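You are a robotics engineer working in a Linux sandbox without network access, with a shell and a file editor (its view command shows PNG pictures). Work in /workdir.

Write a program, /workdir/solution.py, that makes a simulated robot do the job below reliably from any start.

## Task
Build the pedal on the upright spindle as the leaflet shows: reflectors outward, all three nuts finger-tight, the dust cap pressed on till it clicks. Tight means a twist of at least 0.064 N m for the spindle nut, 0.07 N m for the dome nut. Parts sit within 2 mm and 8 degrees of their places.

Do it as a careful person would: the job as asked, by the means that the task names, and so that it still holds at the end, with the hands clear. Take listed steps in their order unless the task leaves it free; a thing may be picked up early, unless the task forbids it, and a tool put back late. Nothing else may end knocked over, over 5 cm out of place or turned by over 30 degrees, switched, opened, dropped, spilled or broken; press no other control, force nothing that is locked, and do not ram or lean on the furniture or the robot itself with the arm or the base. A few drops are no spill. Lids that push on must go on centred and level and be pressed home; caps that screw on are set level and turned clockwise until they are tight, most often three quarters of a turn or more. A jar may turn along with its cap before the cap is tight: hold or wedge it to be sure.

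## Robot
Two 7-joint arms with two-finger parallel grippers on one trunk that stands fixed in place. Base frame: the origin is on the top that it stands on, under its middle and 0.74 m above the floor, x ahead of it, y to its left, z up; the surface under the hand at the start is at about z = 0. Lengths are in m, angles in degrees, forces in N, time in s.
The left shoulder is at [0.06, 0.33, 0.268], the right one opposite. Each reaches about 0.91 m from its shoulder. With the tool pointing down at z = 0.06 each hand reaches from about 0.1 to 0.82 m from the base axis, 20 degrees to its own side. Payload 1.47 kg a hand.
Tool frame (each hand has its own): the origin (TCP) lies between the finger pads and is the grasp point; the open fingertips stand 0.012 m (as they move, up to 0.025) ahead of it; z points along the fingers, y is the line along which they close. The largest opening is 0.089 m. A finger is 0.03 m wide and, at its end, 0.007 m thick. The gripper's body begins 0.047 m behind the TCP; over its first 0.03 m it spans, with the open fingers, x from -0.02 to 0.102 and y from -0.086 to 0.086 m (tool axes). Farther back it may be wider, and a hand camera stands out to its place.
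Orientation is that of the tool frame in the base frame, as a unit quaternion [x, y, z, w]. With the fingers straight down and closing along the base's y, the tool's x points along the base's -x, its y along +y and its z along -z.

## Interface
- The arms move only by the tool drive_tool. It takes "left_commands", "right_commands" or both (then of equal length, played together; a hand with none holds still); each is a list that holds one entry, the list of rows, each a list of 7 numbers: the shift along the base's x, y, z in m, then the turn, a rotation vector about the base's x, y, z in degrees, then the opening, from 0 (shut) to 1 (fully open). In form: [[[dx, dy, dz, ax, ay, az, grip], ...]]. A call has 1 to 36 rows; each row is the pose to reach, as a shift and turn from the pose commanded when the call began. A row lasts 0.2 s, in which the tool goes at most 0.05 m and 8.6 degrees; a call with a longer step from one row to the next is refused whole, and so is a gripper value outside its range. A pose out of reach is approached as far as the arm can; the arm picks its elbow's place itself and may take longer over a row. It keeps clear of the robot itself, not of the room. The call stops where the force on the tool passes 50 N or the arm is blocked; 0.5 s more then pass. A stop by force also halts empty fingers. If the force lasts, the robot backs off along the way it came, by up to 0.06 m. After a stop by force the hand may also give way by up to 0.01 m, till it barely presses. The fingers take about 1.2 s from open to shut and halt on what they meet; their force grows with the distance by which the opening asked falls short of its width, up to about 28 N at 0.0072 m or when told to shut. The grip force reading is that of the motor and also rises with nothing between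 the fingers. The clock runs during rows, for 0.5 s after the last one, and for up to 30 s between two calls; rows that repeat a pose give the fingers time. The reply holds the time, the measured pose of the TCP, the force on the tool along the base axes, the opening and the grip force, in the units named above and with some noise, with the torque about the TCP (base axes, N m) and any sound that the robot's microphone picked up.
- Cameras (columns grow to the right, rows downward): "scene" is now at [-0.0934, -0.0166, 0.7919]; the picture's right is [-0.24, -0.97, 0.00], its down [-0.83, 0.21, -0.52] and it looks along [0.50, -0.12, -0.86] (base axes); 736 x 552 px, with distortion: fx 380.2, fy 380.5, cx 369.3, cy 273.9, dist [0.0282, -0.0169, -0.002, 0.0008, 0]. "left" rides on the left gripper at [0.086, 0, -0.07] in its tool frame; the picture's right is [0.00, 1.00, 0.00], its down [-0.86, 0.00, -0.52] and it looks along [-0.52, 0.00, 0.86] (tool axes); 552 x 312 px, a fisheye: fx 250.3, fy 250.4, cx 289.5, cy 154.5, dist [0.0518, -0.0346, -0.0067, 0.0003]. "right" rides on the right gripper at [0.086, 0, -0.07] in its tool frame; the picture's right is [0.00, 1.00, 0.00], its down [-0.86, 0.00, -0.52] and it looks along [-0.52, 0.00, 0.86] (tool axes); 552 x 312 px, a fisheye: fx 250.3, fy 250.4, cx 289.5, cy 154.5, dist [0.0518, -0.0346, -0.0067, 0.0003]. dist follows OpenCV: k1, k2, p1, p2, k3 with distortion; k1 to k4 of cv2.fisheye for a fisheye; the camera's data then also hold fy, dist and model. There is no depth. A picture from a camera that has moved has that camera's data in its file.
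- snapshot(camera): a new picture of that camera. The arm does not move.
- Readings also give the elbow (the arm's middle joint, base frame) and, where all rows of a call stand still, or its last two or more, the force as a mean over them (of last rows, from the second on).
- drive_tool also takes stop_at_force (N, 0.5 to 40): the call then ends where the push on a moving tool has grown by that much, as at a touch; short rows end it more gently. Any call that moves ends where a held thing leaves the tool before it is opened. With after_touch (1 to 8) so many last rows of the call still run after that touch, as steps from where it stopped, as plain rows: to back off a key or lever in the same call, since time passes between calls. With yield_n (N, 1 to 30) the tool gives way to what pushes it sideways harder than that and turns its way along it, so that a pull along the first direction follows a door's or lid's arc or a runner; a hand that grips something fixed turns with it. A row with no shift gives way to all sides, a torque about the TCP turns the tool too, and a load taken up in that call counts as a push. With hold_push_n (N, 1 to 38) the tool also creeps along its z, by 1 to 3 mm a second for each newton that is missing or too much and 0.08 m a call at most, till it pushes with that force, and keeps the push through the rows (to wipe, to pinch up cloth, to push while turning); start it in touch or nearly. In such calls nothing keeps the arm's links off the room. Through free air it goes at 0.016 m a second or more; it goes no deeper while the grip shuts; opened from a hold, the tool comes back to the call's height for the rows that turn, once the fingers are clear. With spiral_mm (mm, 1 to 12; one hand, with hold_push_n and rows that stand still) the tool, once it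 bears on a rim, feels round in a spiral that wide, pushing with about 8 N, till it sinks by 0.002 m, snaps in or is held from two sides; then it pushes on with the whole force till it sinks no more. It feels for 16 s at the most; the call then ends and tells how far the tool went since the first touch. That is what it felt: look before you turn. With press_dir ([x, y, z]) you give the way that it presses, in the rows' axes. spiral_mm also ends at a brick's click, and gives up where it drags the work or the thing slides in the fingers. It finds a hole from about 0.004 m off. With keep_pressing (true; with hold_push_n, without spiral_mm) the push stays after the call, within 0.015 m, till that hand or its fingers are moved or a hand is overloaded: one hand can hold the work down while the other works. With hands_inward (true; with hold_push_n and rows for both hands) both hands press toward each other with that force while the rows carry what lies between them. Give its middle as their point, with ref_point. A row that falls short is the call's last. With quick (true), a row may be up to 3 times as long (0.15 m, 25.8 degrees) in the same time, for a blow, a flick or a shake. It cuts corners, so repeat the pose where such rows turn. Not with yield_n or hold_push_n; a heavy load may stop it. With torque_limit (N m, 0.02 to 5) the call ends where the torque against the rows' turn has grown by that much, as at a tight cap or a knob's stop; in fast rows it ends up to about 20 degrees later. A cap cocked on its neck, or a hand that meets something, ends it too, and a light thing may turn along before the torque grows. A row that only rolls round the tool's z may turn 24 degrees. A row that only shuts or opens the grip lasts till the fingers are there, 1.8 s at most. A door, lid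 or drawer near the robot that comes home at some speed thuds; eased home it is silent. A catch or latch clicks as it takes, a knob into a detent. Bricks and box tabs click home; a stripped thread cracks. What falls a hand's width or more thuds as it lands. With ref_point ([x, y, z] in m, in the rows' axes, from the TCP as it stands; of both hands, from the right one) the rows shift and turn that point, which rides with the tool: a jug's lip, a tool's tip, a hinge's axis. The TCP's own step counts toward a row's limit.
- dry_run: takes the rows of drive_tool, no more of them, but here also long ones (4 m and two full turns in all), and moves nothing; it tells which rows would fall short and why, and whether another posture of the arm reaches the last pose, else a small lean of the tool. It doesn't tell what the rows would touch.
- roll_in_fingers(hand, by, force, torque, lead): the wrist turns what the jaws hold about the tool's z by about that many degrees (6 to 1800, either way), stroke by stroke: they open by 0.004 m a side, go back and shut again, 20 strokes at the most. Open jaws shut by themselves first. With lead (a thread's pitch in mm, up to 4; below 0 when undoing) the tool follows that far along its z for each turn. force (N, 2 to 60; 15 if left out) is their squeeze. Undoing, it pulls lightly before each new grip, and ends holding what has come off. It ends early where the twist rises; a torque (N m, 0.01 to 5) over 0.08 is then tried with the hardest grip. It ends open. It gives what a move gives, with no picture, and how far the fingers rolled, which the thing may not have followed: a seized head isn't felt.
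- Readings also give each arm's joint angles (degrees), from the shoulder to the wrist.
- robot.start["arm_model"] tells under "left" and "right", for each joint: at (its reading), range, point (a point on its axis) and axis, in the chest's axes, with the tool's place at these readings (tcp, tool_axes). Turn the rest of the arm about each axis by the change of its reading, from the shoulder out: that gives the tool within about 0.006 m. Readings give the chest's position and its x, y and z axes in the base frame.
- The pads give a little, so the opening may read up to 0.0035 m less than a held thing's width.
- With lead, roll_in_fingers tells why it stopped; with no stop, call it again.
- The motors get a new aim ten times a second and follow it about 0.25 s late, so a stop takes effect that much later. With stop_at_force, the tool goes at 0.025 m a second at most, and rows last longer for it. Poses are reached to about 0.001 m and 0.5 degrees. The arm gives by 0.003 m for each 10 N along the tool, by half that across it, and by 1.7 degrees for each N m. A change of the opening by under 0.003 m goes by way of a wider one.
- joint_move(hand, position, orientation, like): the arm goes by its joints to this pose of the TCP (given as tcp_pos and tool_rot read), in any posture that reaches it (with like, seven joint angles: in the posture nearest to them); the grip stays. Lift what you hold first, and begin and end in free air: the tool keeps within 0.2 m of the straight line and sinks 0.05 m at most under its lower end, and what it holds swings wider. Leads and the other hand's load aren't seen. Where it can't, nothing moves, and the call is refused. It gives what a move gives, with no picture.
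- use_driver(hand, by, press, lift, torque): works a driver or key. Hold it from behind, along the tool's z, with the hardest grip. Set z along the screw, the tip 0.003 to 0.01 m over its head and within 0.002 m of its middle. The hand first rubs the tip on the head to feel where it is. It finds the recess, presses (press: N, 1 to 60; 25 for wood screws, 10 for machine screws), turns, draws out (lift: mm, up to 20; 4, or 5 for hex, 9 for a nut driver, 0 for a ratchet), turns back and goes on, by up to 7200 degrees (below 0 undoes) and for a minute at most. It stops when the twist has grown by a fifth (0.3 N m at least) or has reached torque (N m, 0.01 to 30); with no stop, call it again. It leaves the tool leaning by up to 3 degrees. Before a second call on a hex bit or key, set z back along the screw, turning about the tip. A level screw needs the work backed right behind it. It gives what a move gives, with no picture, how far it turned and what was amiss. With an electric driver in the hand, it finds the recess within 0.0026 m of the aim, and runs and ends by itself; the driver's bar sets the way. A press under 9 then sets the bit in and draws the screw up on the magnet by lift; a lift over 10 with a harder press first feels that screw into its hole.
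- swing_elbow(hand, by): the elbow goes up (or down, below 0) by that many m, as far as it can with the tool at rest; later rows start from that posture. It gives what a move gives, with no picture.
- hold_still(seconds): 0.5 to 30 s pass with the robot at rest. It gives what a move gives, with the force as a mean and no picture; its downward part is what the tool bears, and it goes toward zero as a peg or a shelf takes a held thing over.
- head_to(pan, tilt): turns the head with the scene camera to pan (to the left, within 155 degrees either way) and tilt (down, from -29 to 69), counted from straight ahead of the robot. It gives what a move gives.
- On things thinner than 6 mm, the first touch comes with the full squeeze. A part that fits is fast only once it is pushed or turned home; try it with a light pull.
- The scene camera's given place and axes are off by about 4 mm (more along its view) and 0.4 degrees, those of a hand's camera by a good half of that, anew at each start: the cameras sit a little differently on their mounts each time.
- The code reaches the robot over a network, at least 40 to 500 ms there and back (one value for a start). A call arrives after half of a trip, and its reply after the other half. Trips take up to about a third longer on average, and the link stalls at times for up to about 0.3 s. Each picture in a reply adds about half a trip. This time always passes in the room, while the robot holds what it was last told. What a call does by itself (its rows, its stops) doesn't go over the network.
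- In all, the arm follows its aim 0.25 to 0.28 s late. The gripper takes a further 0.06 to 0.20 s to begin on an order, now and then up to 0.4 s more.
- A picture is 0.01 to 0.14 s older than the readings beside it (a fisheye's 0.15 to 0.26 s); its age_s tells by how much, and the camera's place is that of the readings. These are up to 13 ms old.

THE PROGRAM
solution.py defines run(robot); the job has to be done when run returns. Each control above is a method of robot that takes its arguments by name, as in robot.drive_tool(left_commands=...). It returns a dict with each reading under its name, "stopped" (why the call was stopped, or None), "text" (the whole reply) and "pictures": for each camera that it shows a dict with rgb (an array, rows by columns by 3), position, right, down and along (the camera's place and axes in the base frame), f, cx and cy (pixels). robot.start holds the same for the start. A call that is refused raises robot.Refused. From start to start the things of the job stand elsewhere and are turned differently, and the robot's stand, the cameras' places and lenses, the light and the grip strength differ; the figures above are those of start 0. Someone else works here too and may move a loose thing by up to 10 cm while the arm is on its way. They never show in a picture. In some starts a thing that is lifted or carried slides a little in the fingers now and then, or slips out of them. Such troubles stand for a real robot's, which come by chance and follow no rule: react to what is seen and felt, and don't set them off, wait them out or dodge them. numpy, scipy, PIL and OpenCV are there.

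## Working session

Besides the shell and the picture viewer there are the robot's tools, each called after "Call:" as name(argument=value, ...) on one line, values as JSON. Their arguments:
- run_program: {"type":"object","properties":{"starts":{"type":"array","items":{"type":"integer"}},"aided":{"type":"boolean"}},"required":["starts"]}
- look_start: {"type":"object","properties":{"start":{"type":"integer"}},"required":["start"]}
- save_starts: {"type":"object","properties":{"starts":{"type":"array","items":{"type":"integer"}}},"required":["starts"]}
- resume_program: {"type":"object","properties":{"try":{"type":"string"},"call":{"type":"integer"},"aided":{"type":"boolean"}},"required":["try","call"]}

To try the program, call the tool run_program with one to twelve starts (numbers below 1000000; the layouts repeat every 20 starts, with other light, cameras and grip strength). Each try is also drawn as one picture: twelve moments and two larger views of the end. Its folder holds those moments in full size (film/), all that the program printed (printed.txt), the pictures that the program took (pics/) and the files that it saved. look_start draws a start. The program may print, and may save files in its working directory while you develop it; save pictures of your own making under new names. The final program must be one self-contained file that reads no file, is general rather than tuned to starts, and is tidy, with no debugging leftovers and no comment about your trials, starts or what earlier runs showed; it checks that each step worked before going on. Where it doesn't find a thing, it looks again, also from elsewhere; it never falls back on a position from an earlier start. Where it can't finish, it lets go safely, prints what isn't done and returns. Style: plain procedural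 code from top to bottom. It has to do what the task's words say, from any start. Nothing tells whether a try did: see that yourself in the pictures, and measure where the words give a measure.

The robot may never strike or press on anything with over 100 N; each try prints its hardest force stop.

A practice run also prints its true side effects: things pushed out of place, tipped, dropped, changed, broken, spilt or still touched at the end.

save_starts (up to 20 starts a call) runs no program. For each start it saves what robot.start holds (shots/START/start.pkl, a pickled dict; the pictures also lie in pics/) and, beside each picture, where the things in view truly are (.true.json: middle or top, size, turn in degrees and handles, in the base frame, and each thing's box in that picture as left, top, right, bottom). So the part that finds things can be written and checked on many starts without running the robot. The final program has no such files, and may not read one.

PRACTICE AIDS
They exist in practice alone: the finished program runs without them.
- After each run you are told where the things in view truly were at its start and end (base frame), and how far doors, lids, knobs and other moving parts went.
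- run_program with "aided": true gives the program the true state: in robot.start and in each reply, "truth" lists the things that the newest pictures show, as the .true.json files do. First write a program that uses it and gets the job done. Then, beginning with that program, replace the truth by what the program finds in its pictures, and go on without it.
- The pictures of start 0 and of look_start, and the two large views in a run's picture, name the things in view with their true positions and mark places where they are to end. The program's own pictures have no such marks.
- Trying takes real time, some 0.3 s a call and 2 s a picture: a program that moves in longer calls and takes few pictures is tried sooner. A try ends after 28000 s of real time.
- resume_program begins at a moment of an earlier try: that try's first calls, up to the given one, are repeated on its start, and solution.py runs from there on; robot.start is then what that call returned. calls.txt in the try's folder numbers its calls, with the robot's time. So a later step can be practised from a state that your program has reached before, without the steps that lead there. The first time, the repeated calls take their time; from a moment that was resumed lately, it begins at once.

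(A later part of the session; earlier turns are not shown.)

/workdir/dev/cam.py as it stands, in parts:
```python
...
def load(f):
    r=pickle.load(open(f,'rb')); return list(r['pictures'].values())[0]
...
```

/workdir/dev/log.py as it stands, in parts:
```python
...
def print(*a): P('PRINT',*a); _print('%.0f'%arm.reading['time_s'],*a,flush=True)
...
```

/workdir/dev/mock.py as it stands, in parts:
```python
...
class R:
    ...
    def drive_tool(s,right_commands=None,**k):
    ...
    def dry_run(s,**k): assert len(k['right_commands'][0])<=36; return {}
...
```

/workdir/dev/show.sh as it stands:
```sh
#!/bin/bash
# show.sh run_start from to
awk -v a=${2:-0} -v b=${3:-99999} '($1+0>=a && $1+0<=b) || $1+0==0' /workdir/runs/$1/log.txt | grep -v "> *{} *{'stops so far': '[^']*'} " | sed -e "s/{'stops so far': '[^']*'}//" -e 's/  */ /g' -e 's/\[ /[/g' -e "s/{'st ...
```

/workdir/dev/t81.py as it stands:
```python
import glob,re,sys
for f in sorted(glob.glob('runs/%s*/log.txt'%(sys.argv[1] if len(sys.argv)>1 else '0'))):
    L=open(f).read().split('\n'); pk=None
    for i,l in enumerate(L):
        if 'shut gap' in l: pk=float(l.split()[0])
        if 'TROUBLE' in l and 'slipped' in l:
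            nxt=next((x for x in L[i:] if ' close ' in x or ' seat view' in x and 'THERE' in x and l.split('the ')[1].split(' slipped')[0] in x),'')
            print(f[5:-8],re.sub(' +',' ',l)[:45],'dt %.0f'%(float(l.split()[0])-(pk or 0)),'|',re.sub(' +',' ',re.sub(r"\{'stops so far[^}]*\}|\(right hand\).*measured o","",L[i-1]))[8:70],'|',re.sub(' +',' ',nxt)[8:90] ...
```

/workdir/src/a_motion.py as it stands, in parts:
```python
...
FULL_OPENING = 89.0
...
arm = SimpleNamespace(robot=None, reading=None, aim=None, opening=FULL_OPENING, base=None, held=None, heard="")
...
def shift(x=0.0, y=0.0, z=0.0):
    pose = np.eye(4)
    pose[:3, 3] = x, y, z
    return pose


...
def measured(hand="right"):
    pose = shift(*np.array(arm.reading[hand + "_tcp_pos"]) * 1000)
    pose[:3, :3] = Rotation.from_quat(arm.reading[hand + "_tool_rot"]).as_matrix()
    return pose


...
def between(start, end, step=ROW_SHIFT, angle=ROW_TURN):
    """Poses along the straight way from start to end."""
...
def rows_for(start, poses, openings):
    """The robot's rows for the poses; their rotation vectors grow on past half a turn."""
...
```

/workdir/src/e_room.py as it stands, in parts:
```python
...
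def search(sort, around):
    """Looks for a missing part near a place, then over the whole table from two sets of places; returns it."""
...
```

```bash
cd /workdir; dev/show.sh 037_start8 1290 1420 200 | cut -c1-200 | head -60; python3 - <<'E'
import pickle
d=pickle.load(open('/workdir/runs/037_start13/view068.pkl','rb'))
print(d['tool'])
E
```

```text
1290.2 > f2.5 row 8 z 144.9 side [0.6 -0.2] F [-0.4, 0.1, 0.9] T [0.0, -0.01, 0.0] gap 10.7 foot [345.7 -102. 117.3] tb [0.4 -0. -1.9] yaw -178.0 tilt 1
1294.2 > f2.5 row 10 z 144.9 side [1.1 0.3] F [-0.4, 0.1, 0.8] T [0.03, -0.05, 0.05] gap 10.7 foot [346.7 -101.9 117.4] tb [0.4 -0.1 -1.9] yaw -177.0 tilt 1
1297.5 > f2.5 row 7 z 144.6 side [0.4 1.1] F [0.0, -0.8, 0.0] T [-0.02, -0.02, -0.01] gap 10.7 foot [345.8 -100.2 117. ] tb [0.1 0.2 -1.5] yaw -178.0 tilt 1
1300.4 > f2.5 row 5 z 145.5 side [-0.2 -0.1] F [0.1, 3.4, 0.0] T [0.09, 0.01, 0.02] gap 10.7 foot [344.4 -102.4 117.8] tb [0.6 0.4 -2.4] yaw -178.0 tilt 1
1304.4 > f2.5 row 10 z 145.0 side [1.6 0.5] F [0.6, 0.4, 0.7] T [0.03, -0.02, -0.01] gap 10.7 foot [347. -101.5 117.5] tb [0. -0.5 -2. ] yaw -178.0 tilt 1
1308.2 > f2.5 row 10 z 145.0 side [0.7 0.8] F [0.4, 1.2, 0.6] T [0.0, -0.06, 0.02] gap 10.7 foot [345.8 -101.3 117.4] tb [0.2 0.3 -2. ] yaw -178.0 tilt 1
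1310.3 held view 146 0.36 d [0.1 -0.1 0.1] rot [-0. -0. -0.] foot [345.5 -102.4 117.9] tb [0.5 0.4 -1.4] yaw -178.0 tilt 2
1313.0 > f2.5 row 8 z 145.3 side [-0.3 0.3] F [0.7, 0.4, -0.3] T [0.0, -0.05, 0.01] gap 10.7 foot [345.2 -102.1 117.6] tb [0.8 0.2 -2.1] yaw -178.0 tilt 2
1316.5 > f2.5 row 8 z 145.1 side [1.1 0.6] F [0.0, 1.1, 0.4] T [-0.02, -0.02, 0.01] gap 10.7 foot [346.6 -101.4 117.4] tb [0.3 0.4 -1.9] yaw -178.0 tilt 1
1320.4 > f2.5 row 10 z 145.1 side [-0.1 0.9] F [-0.1, -0.4, 0.1] T [-0.02, 0.01, -0.02] gap 10.7 foot [345.4 -101.5 117.4] tb [0.5 -0.5 -1.9] yaw -178.0 tilt 1
1324.5 > f2.5 row 11 z 145.4 side [1.1 0.6] F [0.9, 1.4, 0.5] T [0.05, -0.01, 0.01] gap 10.7 foot [346.7 -101.9 117.7] tb [0.3 -0.1 -2.3] yaw -178.0 tilt 1
1328.4 > f2.5 row 10 z 144.7 side [-0.2 1. ] F [-0.2, -0.5, 1.5] T [0.02, -0.02, 0.01] gap 10.7 foot [345.6 -100.4 117. ] tb [0.4 0.4 -1.5] yaw -178.0 tilt 0
1331.7 > f2.5 row 7 z 145.4 side [1.1 0.1] F [1.3, 0.6, -0.4] T [0.05, 0.0, 0.03] gap 10.7 foot [345.6 -102.2 117.7] tb [0.4 0.2 -2.2] yaw -177.0 tilt 1
1335.1 > f2.5 row 8 z 145.2 side [1. 0.8] F [0.1, -0.4, -0.5] T [0.01, -0.03, 0.03] gap 10.7 foot [347. -101.4 117.5] tb [0. -0.6 -2. ] yaw -178.0 tilt 1
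1339.7 > f2.5 row 13 z 144.9 side [0.2 1.8] F [1.3, -0.7, 0.4] T [0.02, 0.0, 0.02] gap 10.7 foot [344.4 -100.9 117.3] tb [0.7 -0.2 -1.8] yaw -177.0 tilt 1
1341.8 held view 147 0.36 d [0.1 -0.1 0.1] rot [-0. -0. -0.1] foot [345.9 -101.9 117.8] tb [0.1 -0.1 -1.3] yaw -178.0 tilt 1
1344.2 > f2.5 row 7 z 145.5 side [0.6 -0.4] F [0.1, 3.1, -0.1] T [0.1, 0.0, 0.0] gap 10.7 foot [346.5 -102.3 117.7] tb [0.5 0.3 -2.2] yaw -178.0 tilt 1
1347.9 > f2.5 row 9 z 145.2 side [0.2 1.4] F [-0.1, -0.1, 0.4] T [-0.01, -0.03, 0.0] gap 10.7 foot [346.2 -100.8 117.4] tb [0.8 -0.2 -1.9] yaw -178.0 tilt 1
1350.8 > f2.5 row 5 z 145.1 side [0.5 0.4] F [0.1, 0.1, -0.1] T [0.04, 0.01, -0.03] gap 10.7 foot [345.2 -101.8 117.3] tb [0.8 -0.2 -1.8] yaw -178.0 tilt 1
1354.3 > f2.5 row 8 z 145.2 side [-0.5 0. ] F [0.8, 1.5, 0.2] T [0.02, -0.03, 0.02] gap 10.7 foot [347.2 -102.2 117.4] tb [0.8 0.2 -1.9] yaw -178.0 tilt 1
1358.0 > f2.5 row 9 z 144.5 side [1. 2.2] F [0.0, 0.4, 0.6] T [-0.03, -0.01, -0.01] gap 10.7 foot [346.2 -100.2 116.7] tb [0.9 0.2 -1.3] yaw -178.0 tilt 0
1361.5 > f2.5 row 8 z 145.5 side [1.1 0.5] F [-0.8, 0.8, -0.8] T [0.01, 0.01, 0.01] gap 10.7 foot [346.2 -102.1 117.7] tb [0.9 0.1 -2.3] yaw -178.0 tilt 1
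1365.4 > f2.5 row 10 z 145.0 side [-0.7 1.3] F [0.4, 1.7, 1.0] T [-0.05, -0.06, 0.05] gap 10.7 foot [345.5 -100.8 117.2] tb [0.5 -0.2 -1.7] yaw -178.0 tilt 1
1368.8 > f2.5 row 8 z 145.3 side [0.7 -0.1] F [0.0, 0.9, 0.3] T [0.0, -0.03, -0.01] gap 10.7 foot [345.2 -102.2 117.5] tb [0.8 0.2 -2. ] yaw -177.0 tilt 1
1370.9 held view 148 0.36 d [-0.1 0. -0.1] rot [-0. 0. 0.] foot [345.9 -102.3 118.2] tb [0.1 0.4 -1.7] yaw -177.0 tilt 2
1373.2 > f2.5 row 6 z 145.7 side [1.1 0.2] F [-0.3, 0.8, -0.6] T [0.02, 0.01, -0.02] gap 10.7 foot [347.1 -102.3 118. ] tb [-0. 0.3 -1.6] yaw -177.0 tilt 2
1377.2 > f2.5 row 11 z 145.0 side [0.3 1.4] F [-1.1, 0.8, 0.5] T [0.02, -0.07, 0.01] gap 10.7 foot [345.9 -100.2 117.3] tb [0.1 0.2 -1.8] yaw -178.0 tilt 0
1380.2 > f2.5 row 6 z 145.4 side [0.2 0. ] F [-0.7, 1.5, 0.9] T [0.04, 0.02, 0.04] gap 10.7 foot [344.6 -102.3 117.7] tb [0.4 0.3 -2.2] yaw -178.0 tilt 1
1384.2 > f2.5 row 11 z 145.0 side [-1.6 0.6] F [0.1, -0.6, 0.8] T [-0.02, -0.03, 0.0] gap 10.7 foot [346.4 -101.1 117.3] tb [0.6 0.1 -1.8] yaw -177.0 tilt 0
1387.7 > f2.5 row 8 z 145.0 side [-0.5 0.5] F [0.6, 0.5, 0.4] T [0.01, -0.02, -0.01] gap 10.7 foot [346.5 -101.5 117.4] tb [0.5 0.5 -1.9] yaw -178.0 tilt 1
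1391.7 > f2.5 row 11 z 145.6 side [0.5 0.1] F [0.9, 0.0, 0.9] T [0.02, -0.02, 0.0] gap 10.7 foot [346.1 -102.1 117.9] tb [0.9 0.1 -2.4] yaw -178.0 tilt 1
1395.7 > f2.5 row 11 z 145.2 side [0.3 1.1] F [-0.1, 0.7, 0.7] T [-0.03, -0.02, -0.02] gap 10.7 foot [345.9 -101. 117.5] tb [0.1 0. -2. ] yaw -178.0 tilt 1
1399.3 > f2.5 row 8 z 145.3 side [0.8 0.5] F [-0.3, 0.0, 0.9] T [-0.01, -0.01, 0.0] gap 10.7 foot [346.2 -101.5 117.6] tb [0.8 -0.5 -2.1] yaw -178.0 tilt 1
1401.4 held view 149 0.35 d [0.1 0.1 0.1] rot [-0. -0. 0.] foot [345.6 -102. 117.9] tb [0.3 -0. -2.4] yaw -178.0 tilt 1
1404.2 > f2.5 row 9 z 145.4 side [0.2 0.1] F [-0.5, 1.6, 1.0] T [0.04, -0.02, 0.03] gap 10.7 foot [345.9 -101.9 117.6] tb [0.1 -0.1 -2.1] yaw -178.0 tilt 1
1407.5 > f2.5 row 7 z 145.4 side [0.3 0.4] F [0.3, 0.8, 0.0] T [0.06, -0.03, 0.03] gap 10.7 foot [346. -101.5 117.6] tb [1. -0.5 -2.1] yaw -178.0 tilt 1
1411.2 > f2.5 row 9 z 145.5 side [0.4 0.6] F [-1.1, 0.4, 0.2] T [-0.01, -0.02, 0.0] gap 10.7 foot [345.9 -101.6 117.7] tb [0.2 -0.4 -2.3] yaw -178.0 tilt 1
1415.0 > f2.5 row 10 z 145.3 side [-0.5 0.8] F [-0.5, 0.8, 0.6] T [0.04, -0.03, 0.05] gap 10.7 foot [345.6 -101.1 117.5] tb [0.4 0.1 -2. ] yaw -178.0 tilt 1
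1418.8 > f2.5 row 10 z 145.3 side [-0.5 -0.1] F [-0.3, 0.1, 0.4] T [-0.04, -0.05, 0.02] gap 10.7 foot [345.3 -100.7 117.5] tb [0.7 -0.3 -2.1] yaw -178.0 tilt 1
[[-4.78134787e-01  8.78285878e-01  1.02126265e-03  2.54000000e+02]
 [ 8.78285878e-01  4.78132788e-01  1.71875906e-03 -1.88000000e+01]
 [ 1.02126265e-03  1.71875906e-03 -9.99998001e-01  7.69000000e+01]
 [ 0.00000000e+00  0.00000000e+00  0.00000000e+00  1.00000000e+00]]
```

```bash
cd /workdir; cat dev/mk.sh; ls dev | tr '\n' ' '; cat > dev/x_fs.py <<'E'

def run(robot):
    arm.robot, arm.reading, arm.held = robot, robot.start, None
    arm.aim, arm.opening = measured(), FULL_OPENING
    print(arm.reading['text'][:1500])
    for h in (40,80,120,170):
        poses=between(arm.aim, shift(z=h)@arm.aim)
        r=robot.dry_run(right_commands=[rows_for(arm.aim,poses,[89]*len(poses))])
        print(h,r['text'][:700])
    r=robot.drive_tool(right_commands=[rows_for(arm.aim,poses,[89]*len(poses))])
    print(r['text'][:1500])
E
dev/mk.sh dev/x_fs.py
```

```text
#!/bin/bash
# mk.sh [extra files...]  -> solution.py
cd /workdir; cat src/*.py "$@" > solution.py; python3 -c "import solution" && wc -l solution.py; rm -rf __pycache__
ba.py base.py cal0.npy cam.py crop.py drops.py dropset.py e1.py e10.py e11.py e12.py e13.py e14.py e2.py e3.py e4.py e5.py e6.py e7.py e8.py e9.py ed.py fit.py inject.py last.sh lib.py log.py m_parts.py m_stand.py mk.sh mock.py mont.py nutset.py plan.py pv.py s1.py show.sh stand0.json standrough.py sum.py t1.py t10.py t11.py t12.py t13.py t14.py t15.py t16.py t17.py t18.py t19.py t2.py t20.py t21.py t22.py t23.py t24.py t25.py t3.py t30.py t31.py t32.py t33.py t34.py t35.py t36.py t37.py t38.py t39.py t4.py t40.py t41.py t42.py t43.py t44.py t45.py t46.py t47.py t48.py t5.py t50.py t51.py t52.py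 t53.py t54.py t55.py t56.py t57.py t58.py t59.py t6.py t60.py t61.py t7.py t70.py t71.py t72.py t73.py t74.py t75.py t76.py t77.py t78.py t79.py t8.py t80.py t81.py t9.py x1.py 2282 solution.py
```

Call:
resume_program(try="037_start13", call=428, aided=true)

```text
start 13: the program ran to its end; ended at 496 s after 5 calls; force stops 0; side effects: none; picture: runs/038_start13/film.png
truly, at the start (base frame, m): large bearing middle [0.195, 0.05, 0.025], turned -91.0 degrees; pedal barrel middle [0.031, -0.155, 0.042], turned -51.0 degrees; small bearing middle [0.194, -0.018, 0.025], turned -91.0 degrees; brass washer middle [0.255, 0.048, 0.023], turned -91.0 degrees; pedal end plate middle [0.224, -0.301, 0.019], turned -93.0 degrees; rubber tread middle [0.406, -0.377, 0.031], turned 30.0 degrees; amber reflector middle [0.277, -0.335, 0.041], turned -3.0 degrees; rubber tread middle [0.363, -0.179, 0.031], turned 64.0 degrees; amber reflector middle [0.28, -0.271, 0.041], turned -3.0 degrees; spindle nut middle [0.254, -0.02, 0.025], turned -91.0 degrees; dust cap middle [0.309, -0.165, 0.01], turned -128.0 degrees; dome nut middle [0.324, -0.096, 0.007], turned 60.0 degrees; dome nut middle [0.324, -0.256, 0.017], turned 119.0 degrees; leaflet middle [0.505, -0.108, 0.133], turned -91.0 degrees; spoke guard middle [0.351, 0.16, 0.077], turned -90.0 degrees; shiny twenty-eight-tooth sprocket middle [0.303, 0.16, 0.065], turned -90.0 degrees
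truly, at the end (base frame, m): large bearing middle [0.248, -0.13, 0.039], turned -124.0 degrees; pedal barrel middle [0.248, -0.13, 0.078], turned -90.0 degrees; small bearing middle [0.248, -0.13, 0.118], turned -95.0 degrees; brass washer middle [0.248, -0.13, 0.122], turned -96.0 degrees; pedal end plate middle [0.224, -0.301, 0.019], turned -93.0 degrees; rubber tread middle [0.406, -0.377, 0.031], turned 30.0 degrees; amber reflector middle [0.277, -0.335, 0.041], turned -3.0 degrees; rubber tread middle [0.363, -0.179, 0.031], turned 64.0 degrees; amber reflector middle [0.28, -0.271, 0.041], turned -3.0 degrees; spindle nut middle [0.279, -0.026, 0.017], turned 137.0 degrees; dust cap middle [0.309, -0.165, 0.01], turned -128.0 degrees; dome nut middle [0.324, -0.096, 0.007], turned 60.0 degrees; dome nut middle [0.324, -0.256, 0.017], turned 119.0 degrees; peg board middle [0.266, 0.014, 0.019], turned -91.0 degrees; shiny twenty-eight-tooth sprocket middle [0.303, 0.16, 0.065], turned -90.0 degrees; spoke guard middle [0.351, 0.16, 0.077], turned -90.0 degrees
time_s: 494.4
left_tcp_pos: [0.2467, 0.449, 0.3477]
left_tool_rot: [-0.261, 0.965, 0.0, 0.001]
left_ft_force: [-0.1, -0.5, 0.3]
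left_mean force: [0.03, 0.09, -0.09]
left_wrist_torque: [-0.01, 0.01, 0.03]
left_opening: 0.0887
left_gripper_force: 0.1
left_joint angles: [10.0, -57.1, -21.8, 135.6, -18.5, 98.8, -155.1]
left_elbow: [-0.1556, 0.3862, 0.4673]
right_tcp_pos: [0.2533, -0.0172, 0.1267]
right_tool_rot: [0.511, 0.86, 0.004, -0.001]
right_ft_force: [-0.2, 0.5, 1.4]
right_mean force: [-0.06, 0.0, 0.0]
right_wrist_torque: [-0.02, -0.02, 0.0]
right_opening: 0.0885
right_gripper_force: 0.0
right_joint angles: [67.1, -11.0, -8.9, 146.9, -2.4, 43.5, -58.5]
right_elbow: [0.0678, -0.3394, 0.5647]
right joints allow a turn about the tool's z of: [240.0, -120.0]
chest position: [0.0001, 0.0001, 0.268]
chest axes: [[1.0, 0.0, 0.0], [0.0, 1.0, 0.0], [0.0, 0.0, 1.0]]
head pan, tilt: [-10.2, 68.0]
40 every row is in reach
80 every row is in reach
120 every row is in reach
170 every row is in reach
time_s: 496.4
left_tcp_pos: [0.2467, 0.449, 0.3477]
left_tool_rot: [-0.261, 0.965, 0.0, 0.001]
left_ft_force: [0.0, 0.2, -0.7]
left_wrist_torque: [-0.02, 0.03, -0.01]
left_opening: 0.0887
left_gripper_force: 0.0
left_joint angles: [10.0, -57.0, -21.8, 135.6, -18.5, 98.9, -155.1]
left_elbow: [-0.1556, 0.3862, 0.4673]
right_tcp_pos: [0.2538, -0.0172, 0.2944]
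right_tool_rot: [0.511, 0.86, 0.006, 0.0]
right_ft_force: [0.1, -0.1, -0.4]
right_wrist_torque: [-0.02, -0.01, 0.01]
right_opening: 0.0885
right_gripper_force: 0.0
right_joint angles: [65.6, -22.3, -6.3, 128.0, -2.4, 73.5, -58.1]
right_elbow: [0.0375, -0.3884, 0.5577]
right joints allow a turn about the tool's z of: [280.0, -170.0]
chest position: [0.0001, 0.0001, 0.268]
chest axes: [[1.0, 0.0, 0.0], [0.0, 1.0, 0.0], [0.0, 0.0, 1.0]]
head pan, tilt: [-10.2, 68.0]
```

```bash
cd /workdir; dev/show.sh 037_start8 1150 1290 200 | grep -v "> f2.5" | tail -40; echo ......; dev/show.sh 037_start8 1505 1720 200 | grep -v "> f2.5" | head -50
```

```text
1155.5 close end plate views 129 n 3 [315.3 -256.9 19.3] yaw 71 tilt 0 match 0.95 tb [0.7 -0.1 -0.3] yaw -108.0 tilt 0
1155.5 grip yaw 71 lean -0 point [0. 0. 17.2] roll 119 clear [6, 6]
1170.6 shut gap 28.8 z 37.1 27.4
1173.8 held view 133 0.51 d [-0.3 -0. -0.2] rot [0. 0. 0.2] foot [314.2 -255.7 43.4] tb [-0.2 -0.3 -0.7] yaw -109.0 tilt 0
1173.8 picked gap 28.8 lean [-0. -0.] foot [314.2 -255.7 43.4] tb [-0.2 -0.3 -0.7] yaw -109.0 tilt 0
1180.1 held view 134 0.53 d [-0.1 0. -0. ] rot [-0. 0.3 0. ] foot [346.9 -129.9 152.9] tb [0.1 -0.2 -0.2] yaw -89.0 tilt 0
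1182.7 held view 135 0.61 d [-0. 0.1 0. ] rot [0. 0.1 0.1] foot [345.8 -129.5 125.8] tb [0.2 -0.5 -0.1] yaw -89.0 tilt 0
1186.9 > f3 row 4 z 139.2 side [0.6 0. ] F [0.6, -0.4, 0.3] T [0.01, 0.02, -0.01] gap 28.8 foot [348.2 -130.6 120.3] tb [-0.2 -0.4 -0.6] yaw -89.0 tilt 0
1190.7 > f3 row 10 z 139.1 side [0.4 -0.2] F [0.1, 0.4, 0.2] T [0.03, -0.02, 0.02] gap 28.8 foot [348.5 -129.9 120.2] tb [-0.5 -0.1 -0.5] yaw -88.0 tilt 0
1197.0 in [0.2 -1. -7.1] foot [348.1 -131.1 112.4] tb [-0.1 0.1 -0.7] yaw -89.0 tilt 1
1199.3 slid foot [347.1 -131.3 108.3] tb [-0.1 0.3 -0.6] yaw -89.0 tilt 1
1210.1 seat view 136 end plate THERE pedal 92.4 [-0.6 -0.3] match 0.85 tone 1.62 raised -0.0 turned -1.3 off [-0.6 0.1] tb [-0.3 -0.1 -0.7] yaw -89.0 tilt 0
1210.1 fit_dome_nut
1227.0 close dome nut views 138 n 3 [486.3 -201.2 6.5] yaw 49 tilt 0 match 0.87 tb [0.7 0.2 0.5] yaw 167.0 tilt 0
1227.0 grip yaw -41 lean 0 point [-8. 0. 21.4] roll -105 clear [5, 6]
1241.5 shut gap 11.4 z 29.4 28.5
1244.8 held view 142 0.42 d [-0. -0.2 -1.7] rot [0. 0.1 -0.1] foot [485.4 -201.1 22.4] tb [0.6 0.1 -1.9] yaw 171.0 tilt 0
1244.8 picked gap 11.4 lean [0. 0.] foot [485.4 -201.1 22.4] tb [0.6 0.1 -1.9] yaw 171.0 tilt 0
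1249.1 held view 143 0.44 d [0. 0. 0.] rot [0. 0. -0.] foot [345.2 -103.7 150.4] tb [0.8 -0.3 -1.9] yaw -176.0 tilt 0
1251.8 held view 144 0.34 d [0. 0.1 0. ] rot [-0. 0. 0.] foot [346.4 -100.6 127.5] tb [0.6 -0.3 -2. ] yaw -176.0 tilt 0
1280.9 held view 145 0.40 d [-0.1 0.1 -0.1] rot [-0. 0. 0.1] foot [344.7 -102. 118. ] tb [0.3 -0. -1.5] yaw -177.0 tilt 1
......
1517.4 TROUBLE the dome nut finds no way on
1517.4 PRINT Trying again: the dome nut finds no way on.
1517.4 free_hand
1518.9 > f15 row 4 z 151.8 side [1.5 0.3] F [-1.1, 2.3, 7.1] T [0.01, -0.01, -0.01] gap 0.0 foot [346.3 -100.1 123.8] tb [-2.3 0.2 -9.4] yaw -176.0 tilt 0
1522.8 take_stock
1595.1 mount [-0.7 1.5 -2.3] offset [-0.4 -0.5 -0.3] stand [347.9 -130.1 0. ] yaw 0.0 leaflets 3 real 1088 cpu 43
1595.1 dust cap 241 -127 1.01 ; dome nut 185 -91 0.92 ; dome nut 528 -326 0.58 
1607.2 > swing_elbow {'by': 0.3} z 303.3 side [-0.3 -1. ] F [0.2, 0.0, -0.6] T [0.02, 0.02, 0.01] gap 88.9 
1648.4 > joint_move {'position': [0.3892653006908042, -0.3268159433856973, 0.39872153160270163], 'orientation': [-0.3425749156637557, 0.9394900790044404, -9.002720651796086e-05, 0.0009002806800732755]
1655.1 close dome nut views 168 n 6 [531.2 -327.3 16.5] yaw 45 tilt 0 match 0.63 tb [-187.2 226.3 105.5] yaw -176.0 tilt 0
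1655.1 fit_dome_nut
1676.2 close dome nut views 174 n 3 [185.5 -91.8 6.5] yaw 39 tilt 0 match 0.92 tb [0.5 -0.2 0.5] yaw 100.0 tilt 0
1676.2 grip yaw -111 lean 0 point [-8. 0. 21.4] roll -14 clear [6, 6]
1690.4 shut gap 11.2 z 28.5 28.2
1693.9 held view 178 0.36 d [-0.1 0.1 -0.1] rot [0. 0. 0.] foot [184.1 -91.9 21.1] tb [-0.1 0.9 -0.7] yaw 100.0 tilt 0
1693.9 picked gap 11.2 lean [-0. -0.] foot [184.1 -91.9 21.1] tb [-0.1 0.9 -0.7] yaw 100.0 tilt 0
1698.8 held view 179 0.45 d [-0.1 -0.1 -0.1] rot [0. 0. -0.] foot [346.7 -102.1 152.6] tb [-0.7 0.1 -0.1] yaw -178.0 tilt 0
1701.5 held view 180 0.33 d [-0.1 0. -0.1] rot [-0. 0. 0.] foot [347. -101.9 127.9] tb [-0. -0.1 -0.4] yaw -178.0 tilt 0
1703.0 TROUBLE the hand fell short
1703.0 PRINT Trying again: the hand fell short.
1703.0 free_hand
1707.7 take_stock
```

```bash
cd /workdir; export OMP_NUM_THREADS=1 OPENBLAS_NUM_THREADS=1; python3 dev/t81.py | tail -30 | cut -c1-200; python3 dev/sum.py 037_start11 037_start12 037_start14 037_start17 037_start18 037_start19 | cut -c1-220 | tail -40; nproc
```

```text
021_start4  166.3 TROUBLE the barrel slipped out of the  dt 166 | ut_down 0.0 | 
021_start6 1226.4 TROUBLE the reflector slipped out of t dt 1226 |  {} row 15 (right hand): the held thing left the tool; the com | lose reflector views 181 [ 364.8 -172.1 1.5] yaw 7 L match 1.77 true
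025_start10  233.9 TROUBLE the barrel slipped out of the  dt 6 |  {} row 7 z 230.1 side [-30.5 -32.1] F [-0.4, 0.1, -0.1] T [0. | 
025_start8  502.4 TROUBLE the washer slipped out of the  dt 3 |  {} row 1 z 71.2 side [0.1 0. ] F [-0.1, 0.1, -0.4] T [-0.03,  | lose washer views 79 n 3 [350.8 45.6 10.9] yaw -3 tilt 0 match 1.34 tru
025_start8  728.6 TROUBLE the washer slipped out of the  dt 2 | hut gap 14.5 z 35.2 28.1 | lose washer views 109 n 3 [337.1 36.5 10.9] yaw 4 tilt 0 match 1.29 true-bel [-0.1
025_start8 1066.4 TROUBLE the washer slipped out of the  dt 1 | hut gap 14.3 z 35.3 27.8 | lose washer views 158 n 3 [319.6 15.3 10.9] yaw 3 tilt 0 match 1.35 true-bel [ 0.4
025_start8 1823.5 TROUBLE the washer slipped out of the  dt 2 |  {} row 3 z 42.4 side [-0.3 -1.5] F [-0.1, 0.3, -0.1] T [0.03, | 
033_start12  771.2 TROUBLE the tread slipped out of the f dt 6 |  {} row 12 (right hand): the held thing left the tool; the com | lose tread views 101 n 3 [190. 17.1 12. ] yaw 88 L tilt 0 match 1.19 t
033_start12  903.1 TROUBLE the tread slipped out of the f dt 9 |  {} row 14 (right hand): the held thing left the tool; the com | lose tread views 121 n 3 [106.8 38.6 12. ] yaw 7 L tilt 0 match 1.19 t
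033_start12 1199.8 TROUBLE the reflector slipped out of t dt 3 |  {} row 1 z 111.7 side [0.1 0. ] F [-0.6, 1.3, 0.9] T [0.0, 0. | lose reflector views 167 n 3 [ 395.3 -308.2 40.5] yaw -1 tilt 0 match 
033_start6 1846.4 TROUBLE the dome nut slipped out of th dt 6 |  {} {'heard': 'thud'} z 179.2 side [164.7 50.4] F [-1.1, -0.1, | lose dome nut views 208 n 6 [191.4 -83. 5.5] yaw -97 L tilt 0 match 1.2
033_start9 1486.3 TROUBLE the end plate slipped out of t dt 7 | icked gap 28.6 lean [-0. -0.] foot [ 324.9 -533.9 50.2] true-b | lose end plate views 159 n 3 [ 355.3 -472.7 11.2] yaw 55 tilt 0 match 0
035_start10  919.9 TROUBLE the barrel slipped out of the  dt 4 |  {} row 1 z 88.1 side [0.8 0.5] F [-0.3, 1.2, 0.3] T [-0.01, 0 | lose barrel views 141 n 3 [381.3 60.2 12.7] yaw 133 L tilt 0 match 0.8
035_start8 1948.6 TROUBLE the reflector slipped out of t dt 133 |  {} row 9 {'heard': 'thud'} z 221.2 side [-178.9 190.6] F [0.3 | lose reflector views 233 n 3 [156.9 39.3 1.5] yaw 29 L tilt 0 match 1
035_start8 2405.4 TROUBLE the reflector slipped out of t dt 9 | ut_down 0.0 | lose reflector views 291 n 3 [143.7 54.9 1.5] yaw -10 L tilt 0 match 1.75 true-bel
036_start10 1108.6 TROUBLE the end plate slipped out of t dt 55 |  {} row 5 {'heard': 'thud'} z 123.1 side [-21.3 -20.9] F [0.0, | lose end plate views 152 n 3 [350.7 29.7 1.2] yaw 143 tilt 0 match 0.
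036_start4  969.9 TROUBLE the reflector slipped out of t dt 3 | hut gap 3.1 z 80.3 25.1 | lose reflector views 123 n 3 [ 316.9 -367.8 19.2] yaw -180 L tilt 13 match 1.44 tr
037_start12  862.0 TROUBLE the reflector slipped out of t dt 7 |  {} row 15 (right hand): the held thing left the tool; the com | lose reflector views 129 n 3 [ 268.2 -241.7 1.5] yaw -59 L tilt 0 matc
037_start13  490.4 TROUBLE the spindle nut slipped out of dt 4 |  {} row 3 z 130.8 side [0.6 3.8] F [-0.2, 0.0, 1.5] T [-0.06,  | 
247 small_bearing: in0 sl1 mend_small_bearing push_down [sma p-90 m0.78 t1.5 r2.3] mend_small_bearing push_down [sma p-90 m0.71 t1.3 r3.4] mend_small_bearing push_down [sma p-89 m0.76 t1.5 r0.7]
356 washer: in3 sl0 [was p-89 m1.17 t1.7 r-0.5]
426 spindle_nut: [spi p-90 m0.85 t1.7 r0.5]
612 tread: put_down in0 sl7 [tre p-91 m0.92 t2.3 r-0.4 y0.1]
769 tread: put_down in0 sl0 [tre p-91 m0.94 t2.3 r-0.4 y0.6]
882 reflector: [tre p-91 m0.89 t2.2 r-0.4 y-0.4] in1 sl0 [ref ABSENT p-91 m1.34 t0.8 r-0.6] [ref p-91 m1.35 t2.2 r-0.3]
973 reflector: [tre p-91 m0.87 t2.3 r-0.4 y0.8] in65 sl0 [ref p-94 m1.23 t1.9 r-0.3]
1297 end_plate: [tre p-94 m0.98 t2.3 r-0.2 y-0.5] [tre p-94 m0.99 t2.2 r-0.4 y2.1] in9 sl0 [end p-94 m0.87 t1.7 r-1.0]
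1408 dome_nut: put_down in2 T T push_down [dom p-102 m0.00 t1.7 r-0.6]
1701 dome_nut: close:NOT search in6 T T push_down [dom p-107 m0.00 t1.7 r-0.9]
2008 dust_cap: square_pedal turn_by [end p-89 m0.86 t1.5 r-0.8] sl0 in1 mend_dust_cap push_down snap [dus p-90 m0.73 t1.8 r-0.2] square_pedal
== 037_start18
 put_down SLIDE[4.5, -0.4, 2.7][0.1, 5.2, -0.1]
184 large_bearing: in0 sl0 [lar p0 m1.26 t1.8 r-0.2]
247 barrel: in0 sl0 [bar p89 m1.21 t1.5 r-0.0]
311 small_bearing: in0 sl1 mend_small_bearing push_down [sma p89 m0.79 t1.6 r1.0]
383 washer: in8 sl0 [was p89 m1.23 t1.6 r0.4]
469 spindle_nut: [spi p89 m0.96 t1.8 r0.6]
671 tread: put_down SLIDE[-0.0, -0.2, 2.6][-0.0, 0.1, 0.1] in0 sl0 [tre p91 m0.93 t2.4 r-0.5 y-0.8]
765 tread: in2 sl0 [tre p90 m0.94 t2.3 r-0.4 y1.2]
830 reflector: [tre p90 m0.86 t2.4 r-0.3 y-0.4] in1 sl0 [ref p91 m1.34 t2.3 r-0.9]
901 reflector: [tre p90 m0.98 t2.4 r-0.5 y0.2] in2 sl0 [ref ABSENT p90 m1.24 t0.7 r-1.1] [ref p90 m1.16 t2.2 r-0.4]
993 end_plate: [tre p90 m0.94 t2.1 r-0.4 y0.2] [tre p90 m1.12 t1.9 r-0.3 y0.1] in3 sl0 [end p90 m0.83 t1.5 r-0.9]
1085 dome_nut: in2 T T push_down [dom p91 m0.00 t1.5 r-0.8]
1324 dome_nut: put_down in6 T T push_down [dom p82 m0.00 t1.5 r-1.1]
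1625 dust_cap: square_pedal turn_by [end p89 m0.76 t1.3 r-1.0] sl8 in0 snap mend_dust_cap push_down [dus p89 m0.79 t1.9 r1.1] square_pedal
== 037_start19
126 large_bearing: in0 sl0 [lar p0 m1.47 t2.3 r-0.1]
216 barrel: in0 sl0 [bar p89 m1.18 t1.6 r-0.1]
296 small_bearing: in1 sl1 mend_small_bearing push_down [sma p90 m0.99 t2.0 r1.4]
374 washer: in0 sl0 [was p90 m1.15 t1.7 r0.2]
441 spindle_nut: [spi p89 m0.66 t1.8 r0.0]
630 tread: in0 sl0 [tre p88 m1.01 t2.3 r-0.1 y0.3]
717 tread: in0 sl2 [tre p89 m0.92 t2.4 r-0.5 y-1.7]
800 reflector: [tre p89 m0.92 t2.5 r-0.1 y0.9] in1 sl0 [ref p90 m1.39 t2.2 r-0.0]
888 reflector: [tre p89 m1.01 t2.4 r-0.5 y-0.6] in5 sl0 [ref p89 m1.19 t1.5 r-0.1]
996 end_plate: [tre p90 m1.14 t1.9 r-0.5 y1.4] [tre p89 m1.02 t2.4 r-0.5 y-0.6] in1 sl0 [end p90 m0.82 t1.4 r-0.2]
1094 dome_nut: in1 T T push_down [dom p83 m0.00 t1.4 r-0.8]
1355 dome_nut: in1 T T push_down [dom p78 m0.00 t1.4 r-0.7]
1623 dust_cap: square_pedal turn_by [end p89 m0.84 t1.4 r-0.7] sl0 in0 snap mend_dust_cap push_down [dus p89 m0.84 t1.8 r1.6] mend_dust_cap push_down [dus p89 m0.83 t1.8 r1.3] square_pedal
1
```

```bash
cd /workdir; dev/show.sh 037_start17 973 1297 200 | awk '/> f2/{ if (match($0,/foot \[[^]]*\]/)) {s=s substr($0,RSTART+5,RLENGTH-5); if (match($0,/F \[[^]]*\]/)) s=s substr($0,RSTART+2,RLENGTH-2) " "; next}} {if(s){print s; s=""}; print}' | cut -c1-520
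```

```text
 973.8 seat view 112 reflector THERE pedal -91.2 [0.1 0.6] match 1.35 tone 2.24 raised -0.3 turned 0.3 off [0.6 0.4] tb [-0.9 0.4 -0.7] yaw -91.0 tilt 0
 973.8 fit_reflector
 985.6 seat view 116 tread THERE pedal -91.2 [-0.2 0.7] match 0.87 tone 2.35 raised -0.4 turned 0.8 off [0.2 0.1] tb [0.3 -0.1 -0.2] yaw 89.0 tilt 0
 999.5 close reflector views 119 n 3 [376.4 -345.8 40.5] yaw -4 tilt 0 match 1.31 tb [0.6 -0.2 0.5] yaw -3.0 tilt 0
 999.5 grip yaw 86 lean 0 point [0. 0. 17.4] roll 87 clear [6, 6]
1012.5 shut gap 2.7 z 81.6 21.6
1015.7 held view 123 0.48 d [-0.1 0.2 -0. ] rot [-0.1 -0. 0.2] foot [376. -345.8 39.6] tb [-0.1 -0.3 -0.1] yaw -4.0 tilt 0
1015.7 picked gap 2.7 lean [-0.1 0.2] foot [376. -345.8 39.6] tb [-0.1 -0.3 -0.1] yaw -4.0 tilt 0
1021.2 held view 124 0.66 d [-0.1 -0.2 -0. ] rot [0.1 -0.1 -0.1] foot [349.5 -141. 153.4] tb [-0.4 0.1 0.1] yaw 90.0 tilt 0
1024.0 held view 125 0.62 d [-0.1 -0.2 -0. ] rot [0.1 -0.1 -0.1] foot [348.3 -142.4 116.5] tb [0.7 0.4 0. ] yaw 90.0 tilt 0
[349.4 -141.7 107.8][-0.3, -0.2, 0.7] [348.1 -141.6 107.6][-0.2, 0.1, 0.1] [348.5 -142.8 107.9][0.2, 0.3, 2.0] [348.7 -141.2 107.9][-0.3, -0.4, 0.2] [348.8 -141.5 107.8][0.1, 0.0, 0.5] [348.7 -141.4 107.6][-0.1, 0.4, 0.7] [348.6 -141.4 107.8][0.0, -0.3, 0.6] 
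1053.3 held view 126 0.60 d [-0.1 0.1 -0. ] rot [-0.1 -0.1 0.1] foot [348.1 -142.2 109.8] tb [-0.1 0.1 -0.3] yaw 90.0 tilt 0
[348.8 -142.3 107.8][-1.0, 0.9, 1.8] [350.4 -141.2 107.7][-0.3, 0.1, 0.8] [348. -141.4 107.7][0.5, 0.1, -0.1] [348.5 -142.6 107.7][-1.4, -0.2, 0.6] [349.1 -140.8 107.9][0.2, 0.5, 0.6] [348.4 -142. 107.6][0.0, 0.7, 0.7] [349.8 -142.3 107.8][-0.4, 0.4, 0.3] [348.2 -141.5 107.8][0.5, 0.2, 0.5] 
1084.3 held view 127 0.59 d [-0.1 0.1 -0. ] rot [-0.1 -0.1 0.1] foot [349.1 -142.3 110.1] tb [-0.1 0.4 0.4] yaw 90.0 tilt 0
[348.8 -142.3 107.7][0.3, -0.1, 0.9] [350.1 -141.4 108. ][-0.5, 0.1, 0.3] [347.8 -141.1 107.5][0.2, 0.1, 1.5] [349.2 -142.3 107.7][0.2, -0.1, 0.8] [349. -141.2 107.9][0.6, 0.2, -0.3] [348. -141.9 107.3][0.4, 0.0, 0.9] [349.8 -141.4 107.9][-0.1, -0.4, 1.1] [348.2 -141. 107.7][-0.1, 0.0, 0.3] 
1115.4 held view 128 0.58 d [-0.1 0. -0. ] rot [-0. -0.1 0. ] foot [348.5 -142.8 110. ] tb [0.4 -0.1 0.5] yaw 90.0 tilt 0
[348.7 -142.7 107.7][1.0, 0.1, 0.6] [350.2 -141.3 107.7][-0.3, 0.3, 0.3] [347.9 -141.9 107.7][-0.2, 0.6, 0.3] [348.9 -141.7 107.6][-0.1, 0.2, 1.2] [347.9 -140. 107.8][0.4, -0.2, 0.0] [348.5 -142.9 107.9][0.4, 1.1, 0.6] [349.6 -141.7 107.9][0.1, 0.1, 1.1] [348.2 -141.1 108. ][0.8, 0.4, 0.0] 
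1146.1 held view 129 0.59 d [-0.1 0. 0. ] rot [-0. -0.1 -0. ] foot [349.2 -142.8 109.6] tb [0.6 -0.3 -0.1] yaw 90.0 tilt 0
[348.8 -142.2 107.9][-0.9, -0.3, 1.4] [349.2 -140.3 107.5][-0.9, -0.7, 0.8] [348. -143. 108.][0.6, 0.2, 0.0] [350.3 -141.4 107.6][0.3, 0.4, 1.2] [348.3 -142. 107.7][0.3, 0.3, 0.4] [348.1 -141.8 107.7][-0.8, -0.2, 0.8] [349.6 -140.7 107.6][-0.2, 0.7, 0.8] [348.1 -141.6 107.4][-0.2, -1.1, 0.8] 
1177.4 held view 130 0.63 d [-0.1 -0.1 0. ] rot [0.1 -0.1 -0.1] foot [348.9 -141.6 109.7] tb [0.1 -0.2 -0.2] yaw 90.0 tilt 1
[348.8 -141.5 108. ][0.2, -0.5, 1.3] [348.8 -142. 107.7][0.1, -0.6, 0.8] [348.7 -142.4 107.7][0.7, 0.3, -0.3] [349.6 -140.8 107.7][-0.5, 0.1, 0.0] [347.8 -141.7 107.8][0.0, -0.4, 0.1] [349. -141.6 107.7][-0.7, 0.3, 0.4] [349.3 -141.4 107.9][-0.1, -0.4, -0.3] [348. -141.5 107.7][0.3, 0.4, -0.2] 
1208.0 held view 131 0.63 d [-0.1 -0.2 -0. ] rot [0.2 -0.1 -0.1] foot [349.4 -141.5 109.4] tb [0.6 -0.3 0.1] yaw 90.0 tilt 1
[348.9 -141.5 107.9][-0.4, 0.4, 0.3] [348.4 -141.6 107.7][-1.0, -1.1, 0.6] [348.3 -142.7 108. ][-0.4, -0.1, 0.3] [349.6 -141. 108. ][0.3, -0.1, 1.0] [348.1 -141.2 108. ][-1.0, -0.2, 0.7] [350. -141.8 107.8][-0.1, 0.2, 0.7] [349.9 -140.7 107.8][-0.3, -0.1, 0.6] [347.6 -142.5 108.1][-0.6, 0.7, 0.7] 
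1238.8 held view 132 0.64 d [-0.1 0.2 -0. ] rot [-0.1 -0.1 0.2] foot [349.2 -141.6 109.6] tb [0.6 -0.5 -0.1] yaw 90.0 tilt 0
[350. -141.9 108.2][0.8, 0.1, -0.3] [347.9 -140.7 107.8][0.3, -0.2, -0.6] [349.6 -142.7 107.8][0.3, -1.2, -0.6] [349.1 -140.4 107.4][0.1, 0.4, 1.2] [348.1 -141.5 107.8][-0.3, -0.2, 0.4] [349.8 -142.1 107.9][0.8, 0.7, 0.8] [347. -140.6 107.9][-0.3, 0.2, 0.7] [348.3 -142.5 107.5][1.6, -0.2, 0.3] 
1270.1 held view 133 0.64 d [-0. 0. -0.] rot [0. -0. 0.1] foot [349.9 -141. 109.5] tb [0.1 -0.1 -0. ] yaw 90.0 tilt 0
[350.1 -140.7 108. ][-0.5, -0.2, 0.6] [348.1 -141.8 108. ][0.4, 0.5, 1.8] 
1281.9 in [0.6 -1.5 -4.8] foot [349.3 -143. 103.4] tb [0.7 -0.1 0.1] yaw 89.0 tilt 0
1286.7 slid foot [349.3 -143.2 72.2] tb [0.7 0.1 -0.7] yaw 89.0 tilt 1
```

```bash
cd /workdir; cat > dev/t82.py <<'E'
import glob,re,sys
for f in sorted(glob.glob('runs/0[3-9]*/log.txt')):
    if f<'runs/'+(sys.argv[1] if len(sys.argv)>1 else '033'): continue
    on=False;lv=[];tb=''
    for l in open(f):
        if 'fit_dome_nut' in l: on=True;lv=[]
        if not on: continue
        if 'held view' in l:
            m=re.search(r'true-bel \[([^]]*)\]',l); tb=m.group(1).split()[-1] if m else ''
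        if 'picked' in l: lv=[];g=l.split()[3]
        m=re.search(r"stop_at_force': 2.5.*foot \[([^]]*)\]",l)
        if m and float(m.group(1).split()[2])>100: lv.append(round(float(m.group(1).split()[2])-117.5,1))
        m=re.search(r' in \[([^]]*)\]',l)
        if m or 'no way' in l: print(f[5:-8],g,'tb',tb,lv[:14],m.group(1) if m else 'NO'); on=False
E
python3 dev/t82.py
```

```text
033_start3 11.1 tb -0.1 [0.3, 0.7, -2.1]  0.3 -0.3 -1.9
033_start3 11.1 tb 0.3 [-2.3]  0.3  0.2 -2.4
033_start6 10.8 tb -0.7 [-2.2] -0.3 -0.5 -2.2
033_start6 10.9 tb -1.6 [-1.1, -1.3, -1.3, -1.3, -1.5] -0.7 -0.1 -1.4
033_start9 11.0 tb -0.1 [-2.0]  0.4 -0.6 -2. 
033_start9 11.2 tb -1.6 [2.4, 2.5, 1.6, 0.0, 2.3, 1.4, 2.2, -0.1, -0.1, -0.3, 0.0, 1.8, -0.1, -0.3] NO
033_start9 11.3 tb -0.2 [-2.3]  0.1 -1.  -2.3
036_start10 11.2 tb -0.7 [-2.2]  0.6 -0.5 -2.2
036_start10 10.6 tb -0.1 [0.6, 0.5, -2.0] -0.1 -0.4 -2. 
036_start15 10.6 tb -0.5 [-1.4] -0.2 -1.4 -1.5
036_start4 10.6 tb -0.5 [-2.1] -0.1  1.  -2.2
036_start4 10.9 tb 0.3 [-2.2] -1.  -0.3 -2. 
037_start11 10.8 tb 0.1 [-2.4]  0.1  0.7 -2.3
037_start11 11.2 tb -0.3 [-2.2]  0.1  0.4 -2.2
037_start12 11.3 tb -0.4 [-2.2]  0.6  0.5 -2.2
037_start12 11.0 tb -0.6 [-2.2]  0.2 -0.  -2.2
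037_start14 10.8 tb 0.2 [0.0, -2.0] -0.7  0.2 -1.9
037_start14 11.2 tb 0.1 [-2.5]  0.9  0.8 -2.6
037_start17 11.4 tb 0.1 [-0.5, -2.3] -0.4 -0.2 -2.3
037_start17 10.9 tb 0.2 [0.4, 0.3, 0.7, 0.5, 0.4, -1.9] -0.1 -0.7 -2.1
037_start18 11.3 tb -0.3 [0.6, -1.8] -1.3 -1.7 -2. 
037_start18 11.2 tb 0.1 [0.3, 0.4, 0.4, 0.2, 0.3, -2.2]  0.3 -0.3 -2.2
037_start19 11.3 tb -0.3 [-2.3]  0.1  0.1 -2.1
037_start19 11.1 tb -0.3 [-2.3] -0.2 -0.2 -2.2
037_start8 11.4 tb -1.8 [-1.1, -0.6, -0.8, 0.1, 0.0, -0.1, -0.2, 0.5, 0.1, -0.2, -0.1, -0.5, 0.3, 0.0] NO
```

```bash
cd /workdir; cat dev/inject.py dev/plan.py; cat dev/ed.py; grep -h "END real" runs/03[5-7]*/printed.txt | tr '\n' ';'
```

```text
# ======================================================== DEV: let each part fall once on its way
D.dropped=set(); D.rng=np.random.default_rng()
_travel=travel
def travel(goal):
    import inspect
    key=len(room.built)
    if arm.held and inspect.stack()[1].function=='carry_over' and key not in D.dropped and key in D.drop:
        D.dropped.add(key)
        poses=route(obstacles(),goal)
        far=[i for i,p in enumerate(poses) if np.linalg.norm((p-goal)[:2,3])>25] or [0]
        k=int(D.rng.integers(1,max(far)+2)); name=arm.held.kind.name; g=gap(); arm.held=None
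        poses=poses[:k+3]
        drive(poses,[0]*min(k-1,len(poses)-1)+[g+14]*(len(poses)-min(k-1,len(poses)-1)))
        P('INJECT',name,'at',measured()[:3,3])
        raise Dropped('dropped '+name)
    return _travel(goal)
SKIP=()
_carry=carry_out
def carry_out(name,side,*a):
    n=len(room.built)
    try: _carry(name,side,*a)
    except Trouble as e:
        print('STEP FAILED',name,e,[ (t['centre'],t['yaw'],t['tilt']) for t in D.truth if t['name']==TN.get(name,name)])
        if name in('barrel','tread','end plate'): raise
        free_hand(); room.built.append(SimpleNamespace(kind=KINDS[name],seat=seat_of(name,side)))
_ts2=take_stock
def take_stock():
    seen={}; l=globals()['look']
    def lk():
        v=l()
        for t in D.truth:
            if t['name'] in [TN.get(k,k) for k in KINDS] and np.hypot(*(np.array(t['centre'][:2])*1000-room.stand[:2,3]))>1 : seen[t['name'],tuple(t['centre'])]=t
        return v
    globals()['look']=lk
    try: _ts2()
    finally: globals()['look']=l
    name=STEPS[len(room.built)][0]
    P('TRUTH',[(np.round(np.array(t['centre'])*1000),t['yaw'],t['tilt']) for t in seen.values() if t['name']==TN.get(name,name)])

KEYS={0: (0.35, -0.3, 0.38), 1: (0.34, -0.19, 0.35), 2: (0.38, -0.4, 0.38), 3: (0.38, -0.41, 0.36), 4: (0.39, -0.37, 0.31), 5: (0.33, -0.39, 0.4), 6: (0.34, -0.31, 0.39), 7: (0.38, -0.42, 0.31), 8: (0.37, -0.28, 0.36), 9: (0.07, -0.73, 0.36), 10: (0.43, -0.33, 0.36), 11: (0.38, -0.27, 0.35), 12: (0.46, -0.48, 0.33), 13: (0.36, -0.44, 0.35), 14: (0.36, -0.29, 0.33), 15: (0.35, -0.18, 0.4), 16: (0.35, -0.3, 0.34), 17: (0.33, -0.33, 0.39), 18: (0.33, -0.45, 0.39), 19: (0.37, -0.52, 0.33)}
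_run2=run
def run(robot):
    global STEPS,square_pedal,is_latched
    n=min(KEYS,key=lambda n:np.linalg.norm(np.array(KEYS[n])-robot.start['right_tcp_pos']))
    steps,drop=PLANS[n]
    STEPS=[STEPS[i] for i in steps]; D.drop=[steps.index(i) for i in drop]
    if 9 not in steps: square_pedal=lambda:0
    if 12 not in steps: is_latched=lambda:True
    _run2(robot)
A=([0,1,2,3,4,12],[0,1,2,3,4,12]); B=([0,1,2,5,6,7,8,9],[1,5,7,8,9])
PLANS={13:A,10:A,8:B,11:B}
def sub(f,a,b):
    f='/workdir/src/'+f if '/' not in f else f
    s=open(f).read(); assert s.count(a)==1,(f,a,s.count(a)); open(f,'w').write(s.replace(a,b))
def cut(f,a,b,new):
    """replace from the start of a up to (not including) b"""
    f='/workdir/src/'+f if '/' not in f else f
    s=open(f).read(); assert s.count(a)==1,(f,a,s.count(a)); i=s.index(a); j=s.index(b,i+1) if b else len(s); open(f,'w').write(s[:i]+new+s[j:])
3405 END real 2700 cpu 578;2033 END real 1748 cpu 324;3594 END real 2700 cpu 447;3145 END real 2490 cpu 307;1898 END real 1335 cpu 42;1331 END real 948 cpu 70;1580 END real 1104 cpu 38;1916 END real 1387 cpu 45;1996 END real 1304 cpu 43;1672 END real 1034 cpu 35;499 END real 283 cpu 18;1626 END real 1068 cpu 31;2133 END real 1451 cpu 36;1762 END real 1185 cpu 35;1769 END real 1099 cpu 29;2026 END real 1290 cpu 65;
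```

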